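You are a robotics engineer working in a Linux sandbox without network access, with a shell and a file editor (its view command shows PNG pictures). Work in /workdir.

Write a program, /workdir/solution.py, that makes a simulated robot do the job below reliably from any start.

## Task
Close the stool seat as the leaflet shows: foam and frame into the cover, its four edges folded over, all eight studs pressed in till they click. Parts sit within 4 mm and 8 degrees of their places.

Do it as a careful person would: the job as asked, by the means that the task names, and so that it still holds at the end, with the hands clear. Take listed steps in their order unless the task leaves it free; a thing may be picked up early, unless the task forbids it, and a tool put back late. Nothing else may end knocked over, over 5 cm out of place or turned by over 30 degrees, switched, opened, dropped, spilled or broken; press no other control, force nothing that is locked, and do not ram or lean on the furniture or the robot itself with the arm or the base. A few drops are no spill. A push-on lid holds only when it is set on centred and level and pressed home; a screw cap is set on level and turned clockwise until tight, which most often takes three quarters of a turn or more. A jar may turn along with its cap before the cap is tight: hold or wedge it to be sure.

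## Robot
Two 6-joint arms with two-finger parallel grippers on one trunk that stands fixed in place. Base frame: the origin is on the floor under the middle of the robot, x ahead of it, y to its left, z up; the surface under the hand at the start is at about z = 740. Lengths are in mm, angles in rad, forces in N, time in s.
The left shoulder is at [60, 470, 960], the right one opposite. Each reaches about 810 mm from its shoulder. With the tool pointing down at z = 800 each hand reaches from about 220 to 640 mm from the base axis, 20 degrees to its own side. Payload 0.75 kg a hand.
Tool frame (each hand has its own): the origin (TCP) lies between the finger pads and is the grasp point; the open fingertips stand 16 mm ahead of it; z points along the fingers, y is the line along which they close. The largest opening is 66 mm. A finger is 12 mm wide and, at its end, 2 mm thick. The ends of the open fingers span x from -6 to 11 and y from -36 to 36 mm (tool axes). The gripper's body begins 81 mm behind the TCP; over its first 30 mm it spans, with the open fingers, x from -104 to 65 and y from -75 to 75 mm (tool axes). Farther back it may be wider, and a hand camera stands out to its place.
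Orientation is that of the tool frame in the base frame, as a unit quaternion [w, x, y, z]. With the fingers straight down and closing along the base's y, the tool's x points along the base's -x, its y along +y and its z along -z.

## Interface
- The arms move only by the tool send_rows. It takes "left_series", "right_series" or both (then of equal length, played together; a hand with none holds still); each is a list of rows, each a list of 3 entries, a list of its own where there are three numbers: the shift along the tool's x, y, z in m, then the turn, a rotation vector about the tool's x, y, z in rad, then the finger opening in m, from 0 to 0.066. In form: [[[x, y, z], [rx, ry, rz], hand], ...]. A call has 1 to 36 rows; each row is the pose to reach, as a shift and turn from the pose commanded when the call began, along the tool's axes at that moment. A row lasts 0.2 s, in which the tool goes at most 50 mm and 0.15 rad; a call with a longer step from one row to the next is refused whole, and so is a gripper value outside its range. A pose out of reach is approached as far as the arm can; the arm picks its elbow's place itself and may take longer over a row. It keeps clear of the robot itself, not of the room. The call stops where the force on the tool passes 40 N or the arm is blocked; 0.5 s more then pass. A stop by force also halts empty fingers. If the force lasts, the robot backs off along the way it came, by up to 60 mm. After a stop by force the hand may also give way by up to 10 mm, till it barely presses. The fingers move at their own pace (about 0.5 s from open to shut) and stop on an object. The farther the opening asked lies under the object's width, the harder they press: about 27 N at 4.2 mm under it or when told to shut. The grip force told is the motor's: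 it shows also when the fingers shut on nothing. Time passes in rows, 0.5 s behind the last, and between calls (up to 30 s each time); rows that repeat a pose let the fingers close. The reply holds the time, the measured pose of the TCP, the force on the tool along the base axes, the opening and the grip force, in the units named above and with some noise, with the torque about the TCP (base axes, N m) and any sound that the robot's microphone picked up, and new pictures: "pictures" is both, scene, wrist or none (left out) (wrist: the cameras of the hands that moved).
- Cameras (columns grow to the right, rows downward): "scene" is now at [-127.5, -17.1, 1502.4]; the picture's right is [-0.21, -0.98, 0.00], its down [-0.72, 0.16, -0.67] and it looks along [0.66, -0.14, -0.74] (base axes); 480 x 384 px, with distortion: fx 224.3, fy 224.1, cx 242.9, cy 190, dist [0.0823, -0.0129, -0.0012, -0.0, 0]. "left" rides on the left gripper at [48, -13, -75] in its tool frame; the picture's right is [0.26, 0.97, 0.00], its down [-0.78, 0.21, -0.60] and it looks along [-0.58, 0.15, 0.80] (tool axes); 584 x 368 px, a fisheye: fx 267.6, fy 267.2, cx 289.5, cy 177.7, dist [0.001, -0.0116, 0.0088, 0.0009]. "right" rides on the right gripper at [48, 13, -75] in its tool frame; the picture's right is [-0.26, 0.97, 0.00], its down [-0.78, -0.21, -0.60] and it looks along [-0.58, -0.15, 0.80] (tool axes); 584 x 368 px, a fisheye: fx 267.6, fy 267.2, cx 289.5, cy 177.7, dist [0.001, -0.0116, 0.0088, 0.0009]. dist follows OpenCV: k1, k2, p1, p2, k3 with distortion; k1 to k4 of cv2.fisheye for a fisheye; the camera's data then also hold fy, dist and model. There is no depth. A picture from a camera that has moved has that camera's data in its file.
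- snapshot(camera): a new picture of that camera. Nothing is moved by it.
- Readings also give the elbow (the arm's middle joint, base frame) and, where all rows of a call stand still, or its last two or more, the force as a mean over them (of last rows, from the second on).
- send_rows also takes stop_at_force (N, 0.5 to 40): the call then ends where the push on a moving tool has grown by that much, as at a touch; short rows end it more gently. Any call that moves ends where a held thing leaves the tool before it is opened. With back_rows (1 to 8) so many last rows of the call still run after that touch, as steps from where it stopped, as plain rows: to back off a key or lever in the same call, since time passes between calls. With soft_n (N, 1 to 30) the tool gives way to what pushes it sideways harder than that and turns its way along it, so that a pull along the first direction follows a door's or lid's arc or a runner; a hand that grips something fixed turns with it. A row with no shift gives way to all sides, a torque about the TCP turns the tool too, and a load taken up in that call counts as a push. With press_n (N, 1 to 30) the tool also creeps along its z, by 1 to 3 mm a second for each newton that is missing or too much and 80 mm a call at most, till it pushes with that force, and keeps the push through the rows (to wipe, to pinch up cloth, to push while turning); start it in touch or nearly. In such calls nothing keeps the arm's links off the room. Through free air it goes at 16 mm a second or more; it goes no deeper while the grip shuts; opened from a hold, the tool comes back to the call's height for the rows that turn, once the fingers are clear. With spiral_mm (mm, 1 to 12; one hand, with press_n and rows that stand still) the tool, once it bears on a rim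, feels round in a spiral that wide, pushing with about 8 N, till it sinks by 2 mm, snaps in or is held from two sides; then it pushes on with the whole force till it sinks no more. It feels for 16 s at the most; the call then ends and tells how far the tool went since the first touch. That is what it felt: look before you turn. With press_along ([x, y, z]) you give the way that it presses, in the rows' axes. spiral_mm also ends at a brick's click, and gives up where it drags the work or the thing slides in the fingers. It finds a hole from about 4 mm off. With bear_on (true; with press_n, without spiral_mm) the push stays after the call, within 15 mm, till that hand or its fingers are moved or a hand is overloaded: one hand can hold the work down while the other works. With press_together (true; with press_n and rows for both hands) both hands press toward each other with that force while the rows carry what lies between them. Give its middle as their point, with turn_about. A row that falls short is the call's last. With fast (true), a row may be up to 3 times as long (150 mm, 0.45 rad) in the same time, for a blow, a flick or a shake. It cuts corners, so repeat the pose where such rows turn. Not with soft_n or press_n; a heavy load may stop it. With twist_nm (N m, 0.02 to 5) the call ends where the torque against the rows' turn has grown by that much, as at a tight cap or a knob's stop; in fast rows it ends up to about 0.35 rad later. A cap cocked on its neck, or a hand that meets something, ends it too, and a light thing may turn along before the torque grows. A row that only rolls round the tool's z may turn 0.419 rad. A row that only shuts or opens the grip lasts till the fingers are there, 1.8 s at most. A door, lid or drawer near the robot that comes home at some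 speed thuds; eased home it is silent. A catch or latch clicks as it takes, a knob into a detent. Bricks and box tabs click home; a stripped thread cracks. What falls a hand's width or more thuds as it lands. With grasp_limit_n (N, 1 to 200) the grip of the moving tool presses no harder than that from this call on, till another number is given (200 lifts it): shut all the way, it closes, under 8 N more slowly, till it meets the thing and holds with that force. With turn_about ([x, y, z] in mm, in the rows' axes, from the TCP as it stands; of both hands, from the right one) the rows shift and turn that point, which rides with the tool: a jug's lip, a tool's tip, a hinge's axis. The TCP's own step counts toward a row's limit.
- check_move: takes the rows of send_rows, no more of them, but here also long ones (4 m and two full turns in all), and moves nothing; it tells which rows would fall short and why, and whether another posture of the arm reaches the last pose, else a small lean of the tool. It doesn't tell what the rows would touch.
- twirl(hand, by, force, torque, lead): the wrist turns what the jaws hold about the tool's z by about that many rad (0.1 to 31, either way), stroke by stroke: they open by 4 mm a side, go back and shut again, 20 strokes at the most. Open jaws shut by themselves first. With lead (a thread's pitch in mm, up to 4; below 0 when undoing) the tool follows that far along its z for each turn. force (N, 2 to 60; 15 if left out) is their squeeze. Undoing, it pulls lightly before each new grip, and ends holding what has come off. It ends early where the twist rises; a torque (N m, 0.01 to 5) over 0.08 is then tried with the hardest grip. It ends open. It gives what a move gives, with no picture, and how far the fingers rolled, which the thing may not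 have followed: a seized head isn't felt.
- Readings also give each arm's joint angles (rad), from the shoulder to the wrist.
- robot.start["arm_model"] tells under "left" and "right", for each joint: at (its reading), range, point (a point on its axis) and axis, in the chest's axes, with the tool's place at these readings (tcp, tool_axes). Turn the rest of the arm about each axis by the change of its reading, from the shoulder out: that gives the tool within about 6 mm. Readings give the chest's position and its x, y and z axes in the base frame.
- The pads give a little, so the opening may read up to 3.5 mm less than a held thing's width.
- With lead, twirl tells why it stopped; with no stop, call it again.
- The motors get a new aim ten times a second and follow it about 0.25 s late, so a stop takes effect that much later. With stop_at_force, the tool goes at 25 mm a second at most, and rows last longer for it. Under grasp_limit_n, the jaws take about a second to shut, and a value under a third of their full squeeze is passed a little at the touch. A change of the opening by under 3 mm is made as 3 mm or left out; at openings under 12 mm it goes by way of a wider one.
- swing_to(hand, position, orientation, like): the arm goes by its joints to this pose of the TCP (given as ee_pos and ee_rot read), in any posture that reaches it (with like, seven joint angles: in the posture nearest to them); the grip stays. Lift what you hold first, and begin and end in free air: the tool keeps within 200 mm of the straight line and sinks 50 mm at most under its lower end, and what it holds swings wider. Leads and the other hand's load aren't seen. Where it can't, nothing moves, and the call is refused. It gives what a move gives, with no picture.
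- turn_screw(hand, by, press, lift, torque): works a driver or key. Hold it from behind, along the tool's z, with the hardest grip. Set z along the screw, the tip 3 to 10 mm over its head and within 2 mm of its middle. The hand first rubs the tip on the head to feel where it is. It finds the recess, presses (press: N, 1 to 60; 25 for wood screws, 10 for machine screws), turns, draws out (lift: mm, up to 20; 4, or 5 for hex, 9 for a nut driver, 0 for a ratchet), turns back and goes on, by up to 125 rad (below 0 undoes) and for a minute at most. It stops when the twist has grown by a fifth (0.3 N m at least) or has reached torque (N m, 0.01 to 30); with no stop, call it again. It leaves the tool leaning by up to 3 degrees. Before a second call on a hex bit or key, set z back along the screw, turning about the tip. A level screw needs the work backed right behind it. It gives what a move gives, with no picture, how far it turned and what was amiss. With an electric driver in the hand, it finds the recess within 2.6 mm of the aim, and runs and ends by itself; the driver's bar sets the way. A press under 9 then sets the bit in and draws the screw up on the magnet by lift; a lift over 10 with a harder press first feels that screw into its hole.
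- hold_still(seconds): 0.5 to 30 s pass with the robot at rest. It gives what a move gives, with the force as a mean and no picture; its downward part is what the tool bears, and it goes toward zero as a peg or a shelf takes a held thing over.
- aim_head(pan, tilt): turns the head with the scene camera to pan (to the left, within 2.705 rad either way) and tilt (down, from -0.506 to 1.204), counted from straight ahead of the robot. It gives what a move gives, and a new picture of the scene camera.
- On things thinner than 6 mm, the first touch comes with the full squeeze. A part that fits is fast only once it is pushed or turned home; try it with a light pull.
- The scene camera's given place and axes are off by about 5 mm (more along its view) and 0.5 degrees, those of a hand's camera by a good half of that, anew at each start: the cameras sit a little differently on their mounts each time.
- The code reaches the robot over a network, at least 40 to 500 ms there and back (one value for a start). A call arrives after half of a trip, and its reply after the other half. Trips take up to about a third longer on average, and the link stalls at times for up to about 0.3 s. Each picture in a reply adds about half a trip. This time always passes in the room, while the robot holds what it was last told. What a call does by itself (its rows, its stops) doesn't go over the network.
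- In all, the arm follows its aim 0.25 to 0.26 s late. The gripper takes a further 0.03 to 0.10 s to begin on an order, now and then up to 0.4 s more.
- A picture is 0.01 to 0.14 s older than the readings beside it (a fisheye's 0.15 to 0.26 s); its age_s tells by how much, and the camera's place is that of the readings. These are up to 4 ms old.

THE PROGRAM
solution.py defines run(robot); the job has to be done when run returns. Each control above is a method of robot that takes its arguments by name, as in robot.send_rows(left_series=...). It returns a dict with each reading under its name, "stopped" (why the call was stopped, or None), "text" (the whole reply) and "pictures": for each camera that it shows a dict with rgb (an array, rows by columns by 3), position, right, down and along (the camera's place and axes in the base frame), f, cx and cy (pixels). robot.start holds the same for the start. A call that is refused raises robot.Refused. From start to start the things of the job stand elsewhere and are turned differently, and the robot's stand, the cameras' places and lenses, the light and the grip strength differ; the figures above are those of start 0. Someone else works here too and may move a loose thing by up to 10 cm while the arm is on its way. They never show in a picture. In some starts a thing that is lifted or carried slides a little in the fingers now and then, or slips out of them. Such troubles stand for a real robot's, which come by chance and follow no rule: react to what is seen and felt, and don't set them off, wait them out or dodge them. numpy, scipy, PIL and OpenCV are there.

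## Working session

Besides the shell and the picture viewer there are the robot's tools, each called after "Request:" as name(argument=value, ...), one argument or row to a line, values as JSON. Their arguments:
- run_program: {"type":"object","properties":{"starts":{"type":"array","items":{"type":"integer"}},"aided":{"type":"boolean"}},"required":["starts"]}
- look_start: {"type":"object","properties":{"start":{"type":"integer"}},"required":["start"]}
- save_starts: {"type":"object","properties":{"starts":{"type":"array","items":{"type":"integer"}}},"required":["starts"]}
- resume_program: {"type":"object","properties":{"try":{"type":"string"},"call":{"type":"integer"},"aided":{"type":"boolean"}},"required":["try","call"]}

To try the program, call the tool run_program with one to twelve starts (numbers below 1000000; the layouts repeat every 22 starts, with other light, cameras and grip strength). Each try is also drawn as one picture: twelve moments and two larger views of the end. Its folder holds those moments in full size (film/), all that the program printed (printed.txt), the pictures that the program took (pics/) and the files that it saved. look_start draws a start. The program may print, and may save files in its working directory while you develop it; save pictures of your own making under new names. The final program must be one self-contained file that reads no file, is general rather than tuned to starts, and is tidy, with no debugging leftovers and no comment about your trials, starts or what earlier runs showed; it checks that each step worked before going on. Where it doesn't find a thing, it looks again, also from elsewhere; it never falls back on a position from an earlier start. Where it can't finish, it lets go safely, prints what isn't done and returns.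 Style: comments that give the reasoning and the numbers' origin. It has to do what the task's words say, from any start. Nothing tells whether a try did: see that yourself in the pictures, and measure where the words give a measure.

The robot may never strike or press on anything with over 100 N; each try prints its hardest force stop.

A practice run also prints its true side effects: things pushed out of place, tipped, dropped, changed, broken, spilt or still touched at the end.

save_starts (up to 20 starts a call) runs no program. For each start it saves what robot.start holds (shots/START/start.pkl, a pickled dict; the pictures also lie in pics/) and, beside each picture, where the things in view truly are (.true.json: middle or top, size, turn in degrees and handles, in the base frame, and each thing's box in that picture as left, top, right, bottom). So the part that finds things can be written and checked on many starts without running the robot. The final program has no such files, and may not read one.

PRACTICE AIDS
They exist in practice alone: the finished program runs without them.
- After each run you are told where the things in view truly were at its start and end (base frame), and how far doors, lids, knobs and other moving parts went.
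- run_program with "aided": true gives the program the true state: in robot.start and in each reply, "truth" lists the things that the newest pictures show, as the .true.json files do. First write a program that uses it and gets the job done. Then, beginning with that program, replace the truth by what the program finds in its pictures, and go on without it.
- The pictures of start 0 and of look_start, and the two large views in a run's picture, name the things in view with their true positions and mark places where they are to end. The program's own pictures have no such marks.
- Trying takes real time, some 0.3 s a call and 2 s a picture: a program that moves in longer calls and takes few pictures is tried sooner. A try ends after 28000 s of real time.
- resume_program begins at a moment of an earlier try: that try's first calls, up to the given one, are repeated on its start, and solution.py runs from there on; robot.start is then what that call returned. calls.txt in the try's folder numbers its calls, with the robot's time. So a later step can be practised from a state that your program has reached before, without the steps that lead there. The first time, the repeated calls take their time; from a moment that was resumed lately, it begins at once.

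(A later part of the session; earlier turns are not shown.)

Request:
resume_program(
  try="011_start3",
  call=85,
  aided=true,
)

```text
start 3: the program ran to its end; ended at 257 s after 61 calls; force stops 0; side effects: none; picture: runs/015_start3/film.png
truly, at the start (base frame, mm): sewn seat cover middle [394.0, -57.0, 764.0], turned -101.0 degrees; cored foam cushion middle [360.0, 262.0, 760.0], turned -4.0 degrees; webbed stool frame middle [344.0, -415.0, 750.0], turned -2.0 degrees; seat stud middle [689.0, 220.0, 754.0], turned -39.0 degrees; seat stud middle [613.0, 215.0, 754.0], turned -160.0 degrees; seat stud middle [614.0, 292.0, 754.0], turned -133.0 degrees; seat stud middle [554.0, 158.0, 754.0], turned -42.0 degrees; seat stud middle [692.0, -342.0, 754.0], turned 0.0 degrees; seat stud middle [621.0, -356.0, 754.0], turned -108.0 degrees; seat stud middle [606.0, -290.0, 754.0], turned -31.0 degrees; right cover edge middle [365.0, -215.0, 790.0], turned to 132.0 degrees (shut 0.0, open 140.0); notched rail middle [418.0, 785.0, 764.0], turned -90.0 degrees; front cover edge middle [251.0, -30.0, 790.0], turned to 132.0 degrees (shut 0.0, open 140.0); back cover edge middle [537.0, -84.0, 790.0], turned to 132.0 degrees (shut 0.0, open 140.0); long cleat middle [353.0, 872.0, 746.0], turned -90.0 degrees; stud block middle [546.0, -360.0, 752.0], turned -90.0 degrees
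truly, at the end (base frame, mm): sewn seat cover middle [396.0, -48.0, 764.0], turned -101.0 degrees; cored foam cushion middle [397.0, -47.0, 764.0], turned 79.0 degrees; webbed stool frame middle [395.0, -47.0, 794.0], turned -101.0 degrees; seat stud middle [689.0, 220.0, 754.0], turned -39.0 degrees; seat stud middle [613.0, 215.0, 754.0], turned -160.0 degrees; seat stud middle [614.0, 292.0, 754.0], turned -133.0 degrees; seat stud middle [554.0, 158.0, 754.0], turned -42.0 degrees; seat stud middle [606.0, -290.0, 754.0], turned -31.0 degrees; right cover edge middle [365.0, -206.0, 787.0], turned to 140.0 degrees (shut 0.0, open 140.0); front cover edge middle [253.0, -20.0, 790.0], turned to 132.3 degrees (shut 0.0, open 140.0); back cover edge middle [539.0, -77.0, 790.0], turned to 132.3 degrees (shut 0.0, open 140.0); stud block middle [546.0, -360.0, 752.0], turned -90.0 degrees; left cover edge middle [427.0, 109.0, 790.0], turned to 132.3 degrees (shut 0.0, open 140.0); stud block middle [546.0, 300.0, 752.0], turned -90.0 degrees; leaflet middle [729.0, -29.0, 873.0], turned -94.0 degrees; notched rail middle [418.0, 785.0, 764.0], turned -90.0 degrees
truly, parts that move: right cover edge turns from 0 (shut) to 140 (open) degrees: 132 at the start, 132 to 140 on the way, 140 at the end; front cover edge turns from 0 (shut) to 140 (open) degrees: 132 at the start, 132 to 132.3 on the way, 132.3 at the end; back cover edge turns from 0 (shut) to 140 (open) degrees: 132 at the start, 132 to 132.3 on the way, 132.3 at the end; left cover edge turns from 0 (shut) to 140 (open) degrees: 132.1 at the start, 132.1 to 132.3 on the way, 132.3 at the end
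74 0.9736842105263158 [ 346.26 -415.7   856.34] -2.0815883839752667 [-0.27  0.75]
   truth webbed stool frame [342.0, -414.0, 858.0] -2.0 1 
held 62 0.8266666666666667 [393.68 -59.07 857.66] -100.91949095068186 [ 0.32 -0.13]
   truth webbed stool frame [391.0, -57.0, 858.0] -101.0 0 
815 [395.45 -56.61 814.81] [396.18 -56.99   1.38]
796 [396.44 -56.17 796.1 ] [396.18 -56.99   1.38]
held 55 0.7432432432432432 [396.36 -55.04 807.32] -100.28552879994999 [-0.11 -0.44]
   truth webbed stool frame [394.0, -55.0, 806.0] -101.0 0 
792 [395.94 -57.35 792.14] [ 1.1  1.1 -1.1]
788 [396.79 -57.04 789.33] [-4.4 -8.4 -1.8]
784 [396.65 -56.88 786.11] [2.2 0.9 2. ]
781 [396.66 -56.51 783.33] [0.8 0.6 9.6]
held 62 0.8266666666666667 [396.34 -57.8  790.65] -100.58331509982378 [0.07 0.19]
   truth webbed stool frame [394.0, -56.0, 791.0] -101.0 0 
   truth sewn seat cover [395.0, -58.0, 764.0] -101.0 0 
   truth cored foam cushion [396.0, -56.0, 764.0] 79.0 0 
   truth webbed stool frame [394.0, -56.0, 794.0] -101.0 0 
checkpoint frame call 118
behind tip [ 364.57 -237.86  800.73] F [-13.7 -18.7  29. ] gap 0.0 19.8  
(36, 16) tip [ 362.25 -231.91  801.89] F [-6.7 -9.6  6. ] gap 0.0 19.5  
   truth right cover edge [365.0, -208.0, 787.0] None None 140.0
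(29, 24) tip [ 361.61 -222.53  805.63] F [-6.5 -5.7 -0.1] gap 0.0 19.4  
   truth right cover edge [365.0, -206.0, 787.0] None None 140.0
(19, 31) tip [ 361.64 -212.61  810.08] F [-3.8 -3.1 -2.1] gap 0.0 19.5  
   truth right cover edge [365.0, -206.0, 787.0] None None 140.0
(6, 33) tip [ 361.16 -200.14  812.  ] F [-2.  -2.4 -1.8] gap 0.0 19.7  
   truth right cover edge [365.0, -206.0, 787.0] None None 140.0
(-8, 29) tip [ 364.38 -186.67  802.57] F [-5.6 -4.   3.3] gap 0.0 19.7  
   truth right cover edge [365.0, -206.0, 787.0] None None 140.0
(-18, 24) tip [ 368.45 -175.75  806.49] F [-4.9 -4.3  1.3] gap 0.0 19.8  
   truth right cover edge [365.0, -206.0, 787.0] None None 140.0
(-22, 19) tip [ 370.32 -173.03  797.63] F [-8.  -6.8 13.3] gap 0.0 20.1  
   truth right cover edge [365.0, -206.0, 787.0] None None 140.0
   truth sewn seat cover [396.0, -48.0, 764.0] -101.0 0 
   truth webbed stool frame [395.0, -47.0, 794.0] -101.0 0 
   truth right cover edge [365.0, -206.0, 787.0] None None 140.0
   truth left cover edge [427.0, 109.0, 790.0] None None 132.3
   truth front cover edge [253.0, -20.0, 790.0] None None 132.3
   truth back cover edge [539.0, -77.0, 790.0] None None 132.3
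checkpoint flap call 146
calls 146 real 80 s
```

```bash
cd /workdir; ls; ls src dev runs; wc -l src/*.py; cat src/10_geometry.py
```

```text
dev
pics
runs
shots
solution.py
src
start0
view
dev:
__pycache__
cal.pkl
core.py
exp.py
fit.py
helpers.py
jl.py
lib.py
maps.pkl
runner.py
sheet.py
summ.py
t1.py
t10.py
t11.py
t12.py
t13.py
t14.py
t15.py
t16.py
t17.py
t18.py
t19.py
t2.py
t3.py
t4.py
t5.py
t6.py
t7.py
t8.py
t9.py

runs:
002_start1
003_start3
004_start3
005_start3
006_start3
006_start7
007_start14
008_start14
009_start0
009_start3
010_start0
011_start3
012_start3
013_start3
014_start3
015_start3

src:
10_geometry.py
20_edges.py
25_shapes.py
30_map.py
40_room.py
50_arm.py
60_cell.py
  182 src/10_geometry.py
  160 src/20_edges.py
   59 src/25_shapes.py
  118 src/30_map.py
   62 src/40_room.py
  151 src/50_arm.py
  202 src/60_cell.py
  934 total
import itertools

import cv2
import numpy as np
from scipy.ndimage import gaussian_filter1d
from scipy.optimize import least_squares, nnls
from scipy.spatial.transform import Rotation

DEG = np.pi / 180
TABLE = 740.0
UP = np.array([0.0, 0.0, 1.0])


class Trouble(Exception):
    """A step did not work; the message says what is wrong."""


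# ---------------------------------------------------------------- geometry

def rot_y(a):
    c, s = np.cos(a), np.sin(a)
    return np.array([[c, 0, s], [0, 1, 0], [-s, 0, c]])


def rot_z(a):
    c, s = np.cos(a), np.sin(a)
    return np.array([[c, -s, 0], [s, c, 0], [0, 0, 1]])


def rot(vector):
    return cv2.Rodrigues(np.asarray(vector, float))[0]


def rot_vector(R):
    return Rotation.from_matrix(R).as_rotvec()


def unit(v):
    return v / (np.linalg.norm(v, axis=-1, keepdims=True) + 1e-12)


def wrap(a, period=2 * np.pi):
    return (a + period / 2) % period - period / 2


def heading(a):
    return np.array([np.cos(a), np.sin(a), 0.0])


def tool_axes(azimuth, lean=0.0):
    """Tool closing level and across the azimuth, its tips leant that way.

    With a positive lean the hand camera is on the low side of the hand."""
    return rot_z(azimuth) @ rot_y(np.pi - lean)


def placed(points, pose, z=TABLE):
    """Points of a level thing at pose (x, y, yaw), in the base frame."""
    return np.asarray(points, float) @ rot_z(pose[2]).T + [pose[0], pose[1], z]


# The arm, as robot.start["arm_model"] and the readings give it: base yaw,
# shoulder, elbow and a roll-pitch-roll wrist. The left arm's yaw and rolls
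# count the other way round.
SIDE = {"right": 1, "left": -1}
UPPER_ARM, UPPER_BEND = np.hypot(300, 59.55), np.arctan2(59.55, 300)
FOREARM, HAND = 300.0, 199.7


def shoulder(hand):
    return np.array([60.0, -470.0 * SIDE[hand], 960.0])


def links(hand, q):
    """Elbow, wrist, TCP, tool axes and the six joint axes."""
    s = SIDE[hand]
    base = rot_z(s * q[0])
    elbow = shoulder(hand) + base @ rot_y(q[1] + UPPER_BEND)[:, 2] * UPPER_ARM
    forearm = base @ rot_y(q[1] + q[2])
    wrist = elbow + forearm[:, 2] * FOREARM
    rolled = forearm @ rot_z(s * q[3])
    R = rolled @ rot_y(q[4]) @ rot_z(s * q[5])
    axes = np.array([s * UP, base[:, 1], base[:, 1], s * forearm[:, 2],
                     rolled[:, 1], s * R[:, 2]])
    return elbow, wrist, wrist + R[:, 2] * HAND, R, axes


def forward(hand, q):
    return links(hand, q)[2:4]


def jacobian(hand, q):
    """Shift of the TCP (mm) and turn (rad) for each joint, 6 x 6."""
    elbow, wrist, p, _, axes = links(hand, q)
    pivots = np.array([shoulder(hand)] * 2 + [elbow] + [wrist] * 3)
    return np.vstack([np.cross(axes, p - pivots).T, axes.T])


def inverse(hand, p, R):
    """Joint angles with the elbow up and the wrist bent down, or None."""
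    s = SIDE[hand]
    w = np.asarray(p, float) - R[:, 2] * HAND - shoulder(hand)
    d = np.linalg.norm(w)
    if not 100 < d < UPPER_ARM + FOREARM - 0.5:
        return None
    yaw, slope = np.arctan2(w[1], w[0]), np.arccos(w[2] / d)
    upper = slope - np.arccos((UPPER_ARM**2 + d * d - FOREARM**2) / (2 * UPPER_ARM * d))
    fore = slope + np.arccos((FOREARM**2 + d * d - UPPER_ARM**2) / (2 * FOREARM * d))
    M = (rot_z(yaw) @ rot_y(fore)).T @ R
    return np.array([s * yaw, upper - UPPER_BEND, fore - upper + UPPER_BEND,
                     s * np.arctan2(M[1, 2], M[0, 2]), np.arccos(np.clip(M[2, 2], -1, 1)),
                     s * np.arctan2(M[2, 1], -M[2, 0])])


def read_joints(reply, hand):
    """The joint readings (0.09 degree steps), refined by the finer TCP reading."""
    q = np.delete(np.array(reply[hand + "_joint angles"], float), 2)
    J = jacobian(hand, q)[:3]
    miss = np.array(reply[hand + "_ee_pos"]) - forward(hand, q)[0]
    return q + J.T @ np.linalg.solve(J @ J.T + 1e4 * np.eye(3), miss)


def sample(image, uv, how=cv2.INTER_LINEAR):
    """The image at pixel positions uv (..., 2); 0 outside it."""
    flat = np.asarray(uv, np.float32).reshape(-1, uv.shape[-2] if uv.ndim > 1 else 1, 2)
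    return cv2.remap(image, flat, None, how).reshape(uv.shape[:-1] + image.shape[2:])


class Picture:
    """A picture with its lens and its camera's place p and axes R."""

    def __init__(self, name, data):
        self.name = name
        self.rgb = np.asarray(data["rgb"], np.float32)
        self.fisheye = data["model"] == "fisheye"
        self.f = np.array([data["f"], data["fy"]])
        self.c = np.array([data["cx"], data["cy"]])
        self.k = np.array(data["dist"], float)
        self.p = np.array(data["position"], float)
        u, _, v = np.linalg.svd(np.array([data["right"], data["down"], data["along"]]).T)
        self.R = u @ v
        self.told = self.p, self.R
        self.q = None
        self.free = np.ones(self.rgb.shape[:2], np.uint8)   # 0 where the robot hides the room

    def pixels(self, X):
        """Pixels of points given in the camera's axes."""
        k = self.k
        if self.fisheye:
            r = np.hypot(X[..., 0], X[..., 1]) + 1e-9
            t = np.minimum(np.arctan2(r, X[..., 2]), 1.5)
            scale = t * np.polyval([k[3], k[2], k[1], k[0], 1], t * t) / r
            return X[..., :2] * scale[..., None] * self.f + self.c
        xy = X[..., :2] / np.maximum(X[..., 2:], 1.0)
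        x, y = xy[..., 0], xy[..., 1]
        r2 = np.minimum(x * x + y * y, 4.0)
        m = 1 + r2 * (k[0] + r2 * (k[1] + r2 * k[4]))
        return np.stack([x * m + 2 * k[2] * x * y + k[3] * (r2 + 2 * x * x),
                         y * m + k[2] * (r2 + 2 * y * y) + 2 * k[3] * x * y], -1) * self.f + self.c

    def project(self, X):
        return self.pixels((np.asarray(X, float) - self.p) @ self.R)

    def rays(self, uv):
        """Unit directions in the base frame; the lens model is undone by iteration."""
        uv = np.asarray(uv, float)
        m = (uv - self.c) / self.f
        for _ in range(12):
            t = np.linalg.norm(m, axis=-1, keepdims=True) + 1e-12
            d = (np.concatenate([m * np.sin(t) / t, np.cos(t)], -1) if self.fisheye
                 else np.concatenate([m, np.ones_like(t)], -1))
            m = m + (uv - self.pixels(d)) / self.f * (1.0 if self.fisheye else 0.8)
        return unit(d) @ self.R.T

    def on_plane(self, uv, z):
        d = self.rays(uv)
        return self.p + d * ((z - self.p[2]) / np.minimum(d[..., 2:], -1e-3))

    def shows(self, X):
        return sample(self.free, self.project(X), cv2.INTER_NEAREST) > 0
```

```bash
cd /workdir; cat src/20_edges.py src/25_shapes.py
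```

```text
# ---------------------------------------------------------------- fitting outlines to pictures

class Outline:
    """Points on the edges of a thing: place, tangent, the way to the darker
    side and the normal of the face that has to be seen for the edge to count."""

    def __init__(self, points, tangents, darker, normals):
        self.parts = [np.array(np.broadcast_to(a, np.shape(points)), float)
                      for a in (points, tangents, darker, normals)]
        self.points, self.tangents, self.darker, self.normals = self.parts

    def __add__(self, other):
        return Outline(*(np.vstack(pair) for pair in zip(self.parts, other.parts)))

    def moved(self, R, shift=(0, 0, 0)):
        return Outline(self.points @ R.T + shift, *(a @ R.T for a in self.parts[1:]))

    def only(self, keep):
        return Outline(*(a[keep] for a in self.parts))


def line(a, b, darker, normal=UP, step=6.0, inset=3.0):
    a, b = np.array(a, float), np.array(b, float)
    length = np.linalg.norm(b - a)
    s = np.linspace(inset, length - inset, max(2, int(length / step)))
    return Outline(a + s[:, None] * unit(b - a), unit(b - a), darker, normal)


def rectangle(half, z, dark_outside, inset):
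    sign = 1 if dark_outside else -1
    sides = [line([half[k % 2], -half[1 - k % 2], z], [half[k % 2], half[1 - k % 2], z],
                  [sign, 0, 0], inset=inset).moved(rot_z(k * np.pi / 2)) for k in range(4)]
    return sum(sides[1:], sides[0])


def hole(centre, radius, count):
    a = np.arange(count) * 2 * np.pi / count
    out = np.stack([np.cos(a), np.sin(a), 0 * a], 1)
    return Outline(out * radius + centre, np.cross(UP, out), -out, UP)


def find_edges(pic, grey, outline, reach, free):
    """Looks across each point of an outline (camera axes) for the step to darker.

    Gives which points are in view, which have a step, its pixel and the way across."""
    X = outline.points
    uv = pic.pixels(X)
    along = unit(pic.pixels(X + 0.5 * outline.tangents) - uv)
    across = np.stack([-along[:, 1], along[:, 0]], 1)
    across *= np.sign(((pic.pixels(X + 0.5 * outline.darker) - uv) * across).sum(1))[:, None]
    s = np.arange(-reach - 2, reach + 2.01, 0.5)
    grid = uv[:, None] + s[:, None] * across[:, None]
    profile = sum(sample(grey, grid + k * along[:, None]) for k in (-1, 0, 1)) / 3
    open_view = sample(free, grid, cv2.INTER_NEAREST) > 0
    fall = -2 * gaussian_filter1d(profile, 1.6, axis=1, order=1) * open_view
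    fall[:, :3] = fall[:, -3:] = 0
    n = np.arange(len(X))
    i = (fall * np.exp(-0.5 * (s / reach) ** 2)).argmax(1)
    for _ in range(3):                      # from the weighted peak to the true one
        i = np.clip(i, 1, len(s) - 2)
        i = i + (fall[n, i + 1] > fall[n, i]) - 1 * (fall[n, i - 1] > fall[n, i])
    i = np.clip(i, 1, len(s) - 2)
    a, b, c = fall[n, i - 1], fall[n, i], fall[n, i + 1]
    offset = s[i] + 0.25 * (a - c) / np.minimum(a - 2 * b + c, -1e-6)
    seen = open_view[:, len(s) // 2] & ((unit(X) * outline.normals).sum(1) < -0.12)
    # The grain gives slopes of 1 to 2 grey levels a pixel; real edges give over 10.
    found = seen & (b > 5) & (a > 0) & (c > 0) & (np.abs(offset) <= reach)
    return seen, found, uv + across * offset[:, None], across


class Fit:
    """Fits outline_at(x), given in the camera's axes, to the picture's edges.

    The numbers x are scaled so that about 1 is to be expected of each. One more
    number takes up the glare, by which bright faces look up to 0.5 px too large."""

    def __init__(self, pic, outline_at, count, reaches, grey=None, free=None):
        grey = pic.rgb[..., 0] if grey is None else grey
        free = pic.free if free is None else free
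        x = np.zeros(count + 1)
        for reach in reaches:
            seen, found, uv, across = find_edges(pic, grey, outline_at(x[:-1]), reach, free)

            def misses(x):
                miss = ((pic.pixels(outline_at(x[:-1]).points) - uv) * across).sum(1)
                return (miss + 0.3 * x[-1])[found]

            scatter = max(0.25, reach / 6)
            for _ in range(3):
                r = misses(x)
                J = np.array([misses(x + 1e-3 * e) - r for e in np.eye(count + 1)]).T / 1e-3
                w = 1 / (scatter**2 + r * r)                # Cauchy weights
                x = x - np.linalg.solve(J.T * w @ J + np.eye(count + 1), J.T @ (w * r) + x)
        r = misses(x)
        self.x, self.outline = x[:-1], outline_at(x[:-1])
        self.seen, self.good = seen, found.copy()
        self.good[found] = np.abs(r) < 0.8
        self.uv, self.across = uv, across
        self.count = int(self.good.sum())
        self.share = self.count / max(seen.sum(), 1)


def fit_pose(pic, outline, R, shift, reaches, mm=10.0, degrees=3.0, **options):
    """Fits all six freedoms of an outline that has axes R and origin shift in the camera's.

    It may be expected to be off by so many mm along and degrees about its own axes."""
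    def pose(x):
        return R @ rot(x[3:] * degrees * DEG), shift + R @ (x[:3] * mm)

    fit = Fit(pic, lambda x: outline.moved(*pose(x)), 6, reaches, **options)
    fit.R, fit.shift = pose(fit.x)
    return fit


def fit_level(pic, outline, pose, z, reaches, **options):
    """Fits a thing that is expected at a level pose (x, y, yaw) with its origin at height z."""
    fit = fit_pose(pic, outline, pic.R.T @ rot_z(pose[2]), pic.R.T @ (np.r_[pose[:2], z] - pic.p),
                   reaches, **options)
    fit.axes, fit.place = pic.R @ fit.R, pic.p + pic.R @ fit.shift
    fit.pose = np.r_[fit.place[:2], np.arctan2(fit.axes[1, 0], fit.axes[0, 0])]
    return fit


def search(pic, outline, centre, span, yaws, z=TABLE, cell=4.0, best=4):
    """The likeliest poses of a level outline within span (x, y) of centre.

    The picture is laid out as top views, one for each height in the outline, and
    the fall in brightness across the outline is summed for every place and yaw."""
    margin = np.abs(outline.points[:, :2]).max() * 1.42 + 2 * cell
    pad = int(margin / cell)
    nx, ny = (2 * int(s / cell) + 1 for s in span)
    xs = centre[0] + cell * (np.arange(nx + 2 * pad) - pad - nx // 2)
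    ys = centre[1] + cell * (np.arange(ny + 2 * pad) - pad - ny // 2)
    X, Y = np.meshgrid(xs, ys, indexing="ij")
    grey = cv2.GaussianBlur(pic.rgb[..., 0], (0, 0), 1.5 if pic.fisheye else 0.5)
    levels = np.round(outline.points[:, 2] / 5) * 5
    falls = {}
    for level in np.unique(levels):
        uv = pic.project(np.stack([X, Y, 0 * X + z + level], -1))
        free = cv2.erode(sample(pic.free, uv, cv2.INTER_NEAREST), np.ones((3, 3), np.uint8))
        fall = -np.array(np.gradient(sample(grey, uv)))
        fall *= free / (np.hypot(*fall) + 12)       # all clear edges count alike
        falls[level] = [cv2.GaussianBlur(f, (0, 0), 0.9) for f in fall]
    scores = np.zeros((len(yaws), nx, ny), np.float32)
    for score, yaw in zip(scores, yaws):
        turned = outline.moved(rot_z(yaw))
        cells = np.round(turned.points[:, :2] / cell).astype(int) + pad
        ways = unit(turned.darker[:, :2]).astype(np.float32)
        for (i, j), way, level in zip(cells[::2], ways[::2], levels[::2]):
            for k in (0, 1):
                score += way[k] * falls[level][k][i:i + nx, j:j + ny]
    poses = []
    for _ in range(best):
        k, i, j = np.unravel_index(scores.argmax(), scores.shape)
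        poses.append(np.array([xs[i + pad], ys[j + pad], yaws[k]]))
        scores[np.abs(wrap(yaws - yaws[k], np.pi)) < 7 * DEG,
               max(i - 3, 0):i + 4, max(j - 3, 0):j + 4] = -1e9
    return poses


# ---------------------------------------------------------------- the parts
# All sizes are measured in the hand cameras' pictures. A part's own x runs along
# its longer side, and its origin lies under its middle.

RIM = 49.0                      # height of the cover's wall, where the edges hinge
HINGE = (141.0, 126.0)          # of the short (0, 2) and the long edges (1, 3)
OPEN = 134 * DEG                # an edge as it lies at first
FRAME_TOP = 64.0                # 4 of cover, 40 of foam, 20 of frame
FOAM = rectangle((135, 120), 40, True, 14) + hole([37, 0, 40], 23, 24) + hole([-37, 0, 40], 23, 24)
FRAME = rectangle((136, 121), 20, True, 10) + rectangle((81, 71), 20, False, 8)
HOLES = np.array([(x * a, y * b, 0.0) for x, y in ((117, 58), (70, 102)) for a in (1, -1) for b in (1, -1)])
FRAME_NEAR = sum((hole(centre + 20 * UP, 3.4, 8) for centre in HOLES), FRAME)


def edge_outline(k, angle, normal):
    """Cover edge k: it rises 14 mm from the hinge, then runs 41.5 mm inward."""
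    half, spacing = ((84.7, 58), (99.8, 70))[k % 2]
    outline = line([-41.5, -half, 13.9], [-41.5, half, 13.9], [-1, 0, 0])
    for s in (1, -1):
        outline += line([-41.5, s * half, 13.9], [-15.5, s * (half + 26), 13.9], [-1, s, 0], step=4)
        outline += hole([-26.4, s * spacing, 13.9], 4.9, 10)
    outline.normals[:] = normal
    return outline.moved(rot_y(angle), [HINGE[k % 2], 0, RIM]).moved(rot_z(k * np.pi / 2))


COVER = sum((edge_outline(k, OPEN, -UP) for k in (1, 2, 3)), edge_outline(0, OPEN, -UP))

# The leaflet is an A3 board that leans back by 30 degrees; its origin is under its front edge.
LEAFLET = (line([2, -210, 4], [2, 210, 4], [-1, 0, 0], step=12)
           + line([150, -210, 261], [150, 210, 261], [1, 0, 0], step=12)
           + line([2, 210, 4], [150, 210, 261], [0, 1, 0], step=14)
           + line([2, -210, 4], [150, -210, 261], [0, -1, 0], step=14))
BLOCK = rectangle((90, 20), 24, True, 3)
OUTLINES = {"cover": COVER, "foam": FOAM, "frame": FRAME, "leaflet": LEAFLET, "block": BLOCK}


def finger_outline(gap):
    """The three edges by which the hand camera sees each fingertip, in tool axes."""
    parts = []
    for s in (1, -1):
        far, near, outer = ([x, s * (gap / 2 + y), 16] for x, y in ((-1.7, 0), (7.8, 0), (7.8, 2.3)))
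        parts += [line(far, np.add(far, [-10.7, s * 2.9, -30]), [0, s, 0], -UP, 2.6, 4.5),
                  line(far, near, [0, s, -0.2], -UP, 1.5, 1.5),
                  line(outer, np.add(outer, [5.2, s * 10.5, -25]), [-1, 0, -0.5], -UP, 2.2, 4)]
    return sum(parts[1:], parts[0])


def finger_hulls(gap):
    """Corners of each finger's blade and of its root, in tool axes."""
    blade = [(x, y, 16) for x in (-1.7, 7.8) for y in (0, 2.3)]
    heel = [(x, y, -44) for x in (-23.2, 20.3) for y in (5.9, 27.4)]
    root = [(x, y, z) for x in (-24, 26) for y in (6, 44) for z in (-42, -74)]
    return [(np.array(hull, float) + [0, gap / 2, 0]) * [1, s, 1]
            for hull in (blade + heel, root) for s in (1, -1)]


TIP = np.array([3.0, 0.0, 16.0])        # midway between the fingertips' ends, in tool axes
```

```bash
cd /workdir; cat src/30_map.py src/40_room.py
```

```text
# ---------------------------------------------------------------- self-calibration

# The readings are off by a steady angle in each joint (most in the wrist), by a
# little sag under the hand's weight, and by the camera's seat on the hand. These
# are the sizes to expect: 6 offsets, 4 sags (rad per m of lever), 3 + 3 for the seat.
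ARM_SPREAD = np.r_[np.array([2, 1, 1, 3, 2, 3]) * DEG, np.array([0.5, 0.5, 4, 2]) * DEG,
                   [4.0] * 3, [0.4 * DEG] * 3]
SCENE_SPREAD = np.r_[[6.0] * 3, [0.5 * DEG] * 3]
THING_SPREAD = np.array([40.0, 40.0, 0.3])
SLACK = np.r_[[0.4] * 3, [0.1 * DEG] * 3]       # what this model leaves unexplained


def joint_error(hand, q, values):
    error = values[:6].copy()
    error[1:5] -= values[6:10] * jacobian(hand, q)[2, 1:5] / 1000
    return error


class Sighting:
    """Where a camera saw a thing, or its own fingers (key None), and how surely."""

    def __init__(self, pic, fit, key, z):
        self.name, self.told, self.q, self.z = pic.name, pic.told, pic.q, z
        self.keys = (pic.name,) if key is None else (pic.name, key)
        self.R, self.shift, self.at, self.trust = fit.R, fit.shift, None, 1.0
        X, across = fit.outline.points[fit.good], fit.across[fit.good]
        uv = pic.pixels(X)
        slope = np.array([((pic.pixels(X + 0.01 * e) - uv) * across).sum(1) / 0.01
                          for e in np.eye(3)]).T
        J = np.c_[slope, np.cross(X, slope), np.ones(len(X))]
        miss = ((uv - fit.uv[fit.good]) * across).sum(1)
        # Neighbouring edge points err together, so each counts as 0.5 px only.
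        doubt = np.linalg.inv(J.T @ J / 0.25 + np.diag(np.r_[[50.0] * 3, [0.3] * 3, 0.3] ** -2))
        self.best = -(doubt @ J.T @ miss / 0.25)[:6]
        self.weight = np.linalg.inv(np.linalg.cholesky(doubt[:6, :6] + np.diag(SLACK**2)))

    def misses(self, chart, values):
        if len(self.keys) == 1:
            (p, axes), thing, place = chart.seat(self.name, values), np.eye(3), np.zeros(3)
        else:
            p, axes = chart.camera(self.name, self.told, self.q, values[:-3])
            thing, place = rot_z(values[-1]), np.r_[values[-3:-1], self.z]
        turn = axes.T @ thing @ self.R.T
        miss = np.r_[axes.T @ (place - p) - turn @ self.shift, rot_vector(turn)]
        return self.weight @ (miss - self.best)


class Map:
    """Estimates the arms' errors, the cameras' seats and the things' poses together.

    Each sighting ties a camera to a thing; all are solved by least squares."""

    def __init__(self, start):
        self.values, self.priors, self.seats, self.sightings = {}, {}, {}, []
        self.add("scene", np.zeros(6), SCENE_SPREAD)
        for hand in SIDE:
            self.add(hand, np.zeros(16), ARM_SPREAD)
            p, R = forward(hand, read_joints(start, hand))
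            pic = Picture(hand, start["pictures"][hand])
            self.seats[hand] = R.T @ (pic.p - p), R.T @ pic.R

    def add(self, key, values, spread):
        self.values[key] = np.array(values, float)
        self.priors[key] = [np.array(values, float), np.array(spread, float)]

    def true_joints(self, hand, q):
        return q + joint_error(hand, q, self.values[hand])

    def read_joints(self, hand, q):
        return q - joint_error(hand, q - self.values[hand][:6], self.values[hand])

    def seat(self, hand, values=None):
        values = self.values[hand] if values is None else values
        p, R = self.seats[hand]
        return p + values[10:13], rot(values[13:16]) @ R

    def camera(self, name, told, q, values):
        if name == "scene":
            return told[0] + values[:3], rot(values[3:]) @ told[1]
        p, R = forward(name, q + joint_error(name, q, values))
        seat_p, seat_R = self.seat(name, values)
        return p + R @ seat_p, R @ seat_R

    def correct(self, pic):
        pic.p, pic.R = self.camera(pic.name, pic.told, pic.q, self.values[pic.name])
        return pic

    def note(self, pic, fit, key=None, z=TABLE):
        self.sightings.append(Sighting(pic, fit, key, z))
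        self.solve()
        self.correct(pic)

    def solve(self):
        keys = list(self.values)
        ends = np.cumsum([len(self.values[k]) for k in keys])
        where = {k: np.arange(e - len(self.values[k]), e) for k, e in zip(keys, ends)}
        prior, spread = (np.concatenate([self.priors[k][i] for k in keys]) for i in (0, 1))
        x = np.concatenate([self.values[k] for k in keys])
        for _ in range(6):
            H, g = np.diag(spread ** -2.0), (x - prior) / spread**2
            for s in self.sightings:
                i = np.concatenate([where[k] for k in s.keys])
                if s.at is None or np.abs((x[i] - s.at) / spread[i]).max() > 0.15:
                    s.at, s.r = x[i], s.misses(self, x[i])
                    steps = spread[i] * 1e-4
                    s.J = np.array([s.misses(self, x[i] + e) - s.r
                                    for e in np.diag(steps)]).T / steps
                    r = s.r
                else:                                   # a sighting far off counts less
                    r = s.r + s.J @ (x[i] - s.at)
                    s.trust = 1 / (1 + r @ r / 40)
                H[np.ix_(i, i)] += s.trust * s.J.T @ s.J
                g[i] += s.trust * s.J.T @ r
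            x = x - np.linalg.solve(H, g)
        for k in keys:
            self.values[k] = x[where[k]]


# ---------------------------------------------------------------- keeping clear

JOINT_LOW = np.array([-3.05, -1.815, 0.035, -3.05, 0.0, -3.05])
JOINT_HIGH = np.array([3.05, 1.222, 3.107, 3.05, 2.2, 3.05])
# Kept in hand at the joints' ends: the readings' error, a straight elbow, a straight wrist.
JOINT_SPARE_LOW = np.array([0.1, 0.1, 0.42, 0.1, 0.3, 0.1])
JOINT_SPARE_HIGH = np.array([0.1, 0.06, 0.2, 0.1, 0.08, 0.1])
JOINT_REACH = np.array([600, 600, 450, 200, 200, 100])      # mm that the hand moves for a rad


def within_range(q):
    return (q is not None and (q > JOINT_LOW + JOINT_SPARE_LOW).all()
            and (q < JOINT_HIGH - JOINT_SPARE_HIGH).all())


def hand_balls(hand, gap):
    """The gripper as balls (x, y, z, radius) in tool axes; the first 20 are the fingers."""
    finger = np.array([(0, 1.2, 14.5, 1.6), (6.2, 1.2, 14.5, 1.6), (-2, 3.5, 7, 3), (7, 3.5, 7, 3),
                       (-5, 6.5, -4, 5), (7.5, 6.5, -4, 5), (-8, 10.5, -20, 7.5), (8, 10.5, -20, 7.5),
                       (-12, 16, -40, 12), (10, 16, -40, 12)]) + [0, gap / 2, 0, 0]
    roots = np.array([(x, gap / 2 + 22, -62, 18) for x in (-8, 8)])
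    rail = [(x, y, -94, 18) for x in (-14, 14) for y in (-60, -30, 0, 30, 60)]
    body = [(51, 13 * SIDE[hand], -85, 19), (-80, 0, -112, 31), (-45, 0, -112, 31),
            (0, 0, -130, 37), (0, 0, -165, 37), (0, 0, -HAND, 42)]
    mirror = [1, -1, 1, 1]
    return np.vstack([finger, finger * mirror, roots, roots * mirror, rail, body])


def arm_balls(hand, q, tool_balls):
    elbow, wrist, p, R, _ = links(hand, q)
    forearm = [np.r_[wrist + (elbow - wrist) * s, 45] for s in np.linspace(0.17, 1, 6)]
    return np.vstack([np.c_[tool_balls[:, :3] @ R.T + p, tool_balls[:, 3]], forearm])


def box(pose, low, high, R=np.eye(3)):
    """A box (middle, half sizes, axes) between two corners in the axes of a thing."""
    low, high = np.array(low, float), np.array(high, float)
    return placed(R @ (low + high) / 2, pose), (high - low) / 2, rot_z(pose[2]) @ R


class Obstacles:
    def __init__(self, boxes):
        self.middles, self.halves, self.axes = (np.array(part) for part in zip(*boxes))

    def distances(self, points):
        """From each point to the nearest box; negative inside."""
        local = np.einsum("nbi,bij->nbj", points[:, None] - self.middles, self.axes)
        beyond = np.abs(local) - self.halves
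        return (np.linalg.norm(np.maximum(beyond, 0), axis=2)
                + np.minimum(beyond.max(2), 0)).min(1)

    def clearance(self, balls):
        return (self.distances(balls[:, :3]) - balls[:, 3]).min()


NOWHERE = (0.0, 0.0, 0.0)
TABLE_TOP = box(NOWHERE, (-500, -1500, -300), (1500, 1500, 0))
BASE_PLATE = box(NOWHERE, (-400, -640, 0), (181, 640, 97))      # the robot's own
ARM_FEET = [box((60, -470 * s, 0), (-110, -85, 0), (75, 85, 270)) for s in (1, -1)]
HEAD_POST = box(NOWHERE, (-260, -70, 0), (-60, 70, 850))
```

```bash
cd /workdir; cat src/50_arm.py
```

```text
# ---------------------------------------------------------------- moving an arm

def friction_lag(hand, q, way):
    """By how much each joint rests off its command after moving that way (+1, -1).

    Measured in free air. The shoulder's friction grows with the lever of the hand's weight."""
    _, wrist, _, R, _ = links(hand, q)
    lever = np.hypot(*(wrist + 90 * R[:, 2] - shoulder(hand))[:2]) / 1000
    falling = np.array([0.17, 0.2 + 4.7 * lever, 0.65, 0.2, 0.4, 0.2])
    rising = np.array([-0.17, 0.25, -0.05, -0.2, -0.1, -0.2])
    return (rising + falling + way * (rising - falling)) / 2 * DEG


class Arm:
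    """Moves one arm in true coordinates, making up for its errors and its friction."""

    def __init__(self, robot, hand, chart):
        self.robot, self.hand, self.map = robot, hand, chart
        self.gap = 66.0
        self.take(robot.start)
        self.aim = self.read.copy()     # the joints as last commanded
        self.way = np.zeros(6)          # how each joint last moved
        self.sag = np.zeros(6)          # lag beyond the friction's, as under a load

    def take(self, reply):
        self.reply = reply
        self.read = read_joints(reply, self.hand)
        self.width = reply[self.hand + "_finger_gap"]
        self.force = np.array(reply[self.hand + "_force"], float)

    @property
    def q(self):
        return self.map.true_joints(self.hand, self.read)

    @property
    def pose(self):
        return forward(self.hand, self.q)

    def send(self, aims, **options):
        """Plays commanded joint angles as rows. Tells whether they ran to their end."""
        steps = []
        for a, b in zip([self.aim] + aims, aims):       # a row may go 50 mm and 0.15 rad
            (p0, R0), (p1, R1) = forward(self.hand, a), forward(self.hand, b)
            size = max(np.linalg.norm(p1 - p0) / 45, np.linalg.norm(rot_vector(R0.T @ R1)) / 0.135)
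            steps += list(np.linspace(a, b, int(size) + 2)[1:])
        for first in range(0, len(steps), 36):
            part = steps[first:first + 36]
            p0, R0 = forward(self.hand, self.aim)
            rows = [[(R0.T @ (p - p0) / 1000).tolist(), rot_vector(R0.T @ R).tolist(),
                     float(self.gap) / 1000] for p, R in (forward(self.hand, a) for a in part)]
            self.take(self.robot.send_rows(**{self.hand + "_series": rows}, **options))
            if self.reply["stopped"]:
                self.aim = self.read.copy()
                return False
            self.aim = part[-1].copy()
        return True

    def resync(self):
        """Rows count from the last command, which is known for sure only after a swing."""
        p, R = forward(self.hand, self.aim)
        x, y, z, w = Rotation.from_matrix(R).as_quat()
        self.take(self.robot.swing_to(hand=self.hand, position=p.tolist(), orientation=[w, x, y, z],
                                      like=np.insert(self.aim, 2, 0).tolist()))
        self.sag[:] = 0

    def grip(self, gap, **options):
        self.gap = gap
        self.send([self.aim] * 3, **options)
        return self.width

    def follow(self, path, pace=28.0, free=True, **options):
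        """Leads the joints along a path of true angles, at `pace` mm a row.

        A joint stays put while its command lies within its friction band, so each
        command stands at that end of the band towards which the joint is to move.
        What lag is left in free air is made up for in the next move."""
        goals = np.array([self.read] + [self.map.read_joints(self.hand, q) for q in path])
        moves = np.array([jacobian(self.hand, (a + b) / 2) @ (b - a) for a, b in zip(goals, goals[1:])])
        lengths = np.maximum(np.linalg.norm(moves[:, :3], axis=1), 330 * np.linalg.norm(moves[:, 3:], axis=1))
        along = np.r_[0, np.cumsum(lengths + 1e-6)]
        count = int(along[-1] / pace) + 1
        speeds = np.r_[0.35, 0.7, np.ones(count - 1), 0.7, 0.35] if along[-1] > 12 else np.ones(count)
        before, aim, aims = self.read, self.aim, []
        for s in np.cumsum(speeds) / speeds.sum() * along[-1]:
            goal = np.array([np.interp(s, along, g) for g in goals.T])
            moving = np.abs(goal - before) > 0.03 * DEG
            self.way = np.where(moving, np.sign(goal - before), self.way)
            before = np.where(moving, goal, before)
            aim = np.where(moving, goal - friction_lag(self.hand, goal, self.way) - self.sag, aim)
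            aims.append(aim)
        moved = np.abs(aim - self.aim) > 1e-9
        done = self.send(aims, **options)
        if done and free:
            lag = self.read - self.aim - friction_lag(self.hand, self.read, self.way)
            self.sag += moved * (0.3 if along[-1] > 100 else 0.7) * (lag - self.sag)
        return done

    def straight(self, p, R=None):
        """The joint path on which the TCP goes straight to a pose."""
        p0, R0 = self.pose
        turn = np.zeros(3) if R is None else rot_vector(R @ R0.T)
        count = int(max(np.linalg.norm(p - p0) / 10, np.linalg.norm(turn) / 0.06)) + 1
        path = [inverse(self.hand, p0 + (p - p0) * s, rot(turn * s) @ R0)
                for s in np.linspace(0, 1, count + 1)[1:]]
        if any(q is None for q in path):
            raise Trouble("a straight move leaves the arm's reach")
        return path

    def go(self, p, R=None, pace=15.0, **options):
        return self.follow(self.straight(p, R), pace, **options)

    def settle(self, p, R, within=1.0, point=TIP, lever=80.0, tries=5):
        """Corrects in free air until a point of the tool is that near its place.

        A turn counts as the shift at the lever's end. Joints are moved on the way
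        they last went, where that will do, since turning one back is less exact."""
        for _ in range(tries):
            now, axes = self.pose
            miss = np.r_[p + R @ point - now - axes @ point, lever * rot_vector(R @ axes.T)]
            if np.linalg.norm(miss * [1, 1, 0.6, 0.6, 0.6, 0.6]) < within:
                break
            J = jacobian(self.hand, self.q)
            J = np.vstack([J[:3] + np.cross(J[3:].T, axes @ point).T, lever * J[3:]]) * DEG
            way = np.where(self.way == 0, 1, self.way)
            costs = np.diag(np.r_[np.full(6, 0.4), 1.5, 4, 2.5, 1.2, 1.2, 0.8])
            on_back = nnls(np.vstack([np.c_[J * way, -J * way], costs]), np.r_[miss, np.zeros(12)])[0]
            self.follow([self.q + way * (on_back[:6] - on_back[6:]) * DEG], 6)

    def reach(self, p, R, pace=15.0, **options):
        self.go(p, R, pace)
        self.settle(p, R, **options)

    def look(self):
        """A picture from the hand at rest, with the fingers masked."""
        self.send([self.aim] * 2, pictures="wrist")
        pic = Picture(self.hand, self.reply["pictures"][self.hand])
        pic.q, pic.gap = self.read, self.width
        return self.mask(self.map.correct(pic))

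    def mask(self, pic, margin=5):
        p, R = self.map.seat(self.hand)
        pic.free = np.zeros_like(pic.free)
        cv2.circle(pic.free, tuple(int(c) for c in pic.c), 272, 1, -1)      # the fisheye's disc
        for hull in finger_hulls(pic.gap):
            edges = np.concatenate([np.linspace(a, b, 5) for a, b in itertools.combinations(hull, 2)])
            shape = cv2.convexHull(np.round(pic.pixels((edges - p) @ R)).astype(np.int32))
            cv2.fillConvexPoly(pic.free, shape, 0)
        pic.free = cv2.erode(pic.free, cv2.getStructuringElement(cv2.MORPH_ELLIPSE, (2 * margin + 1,) * 2))
        return pic
```

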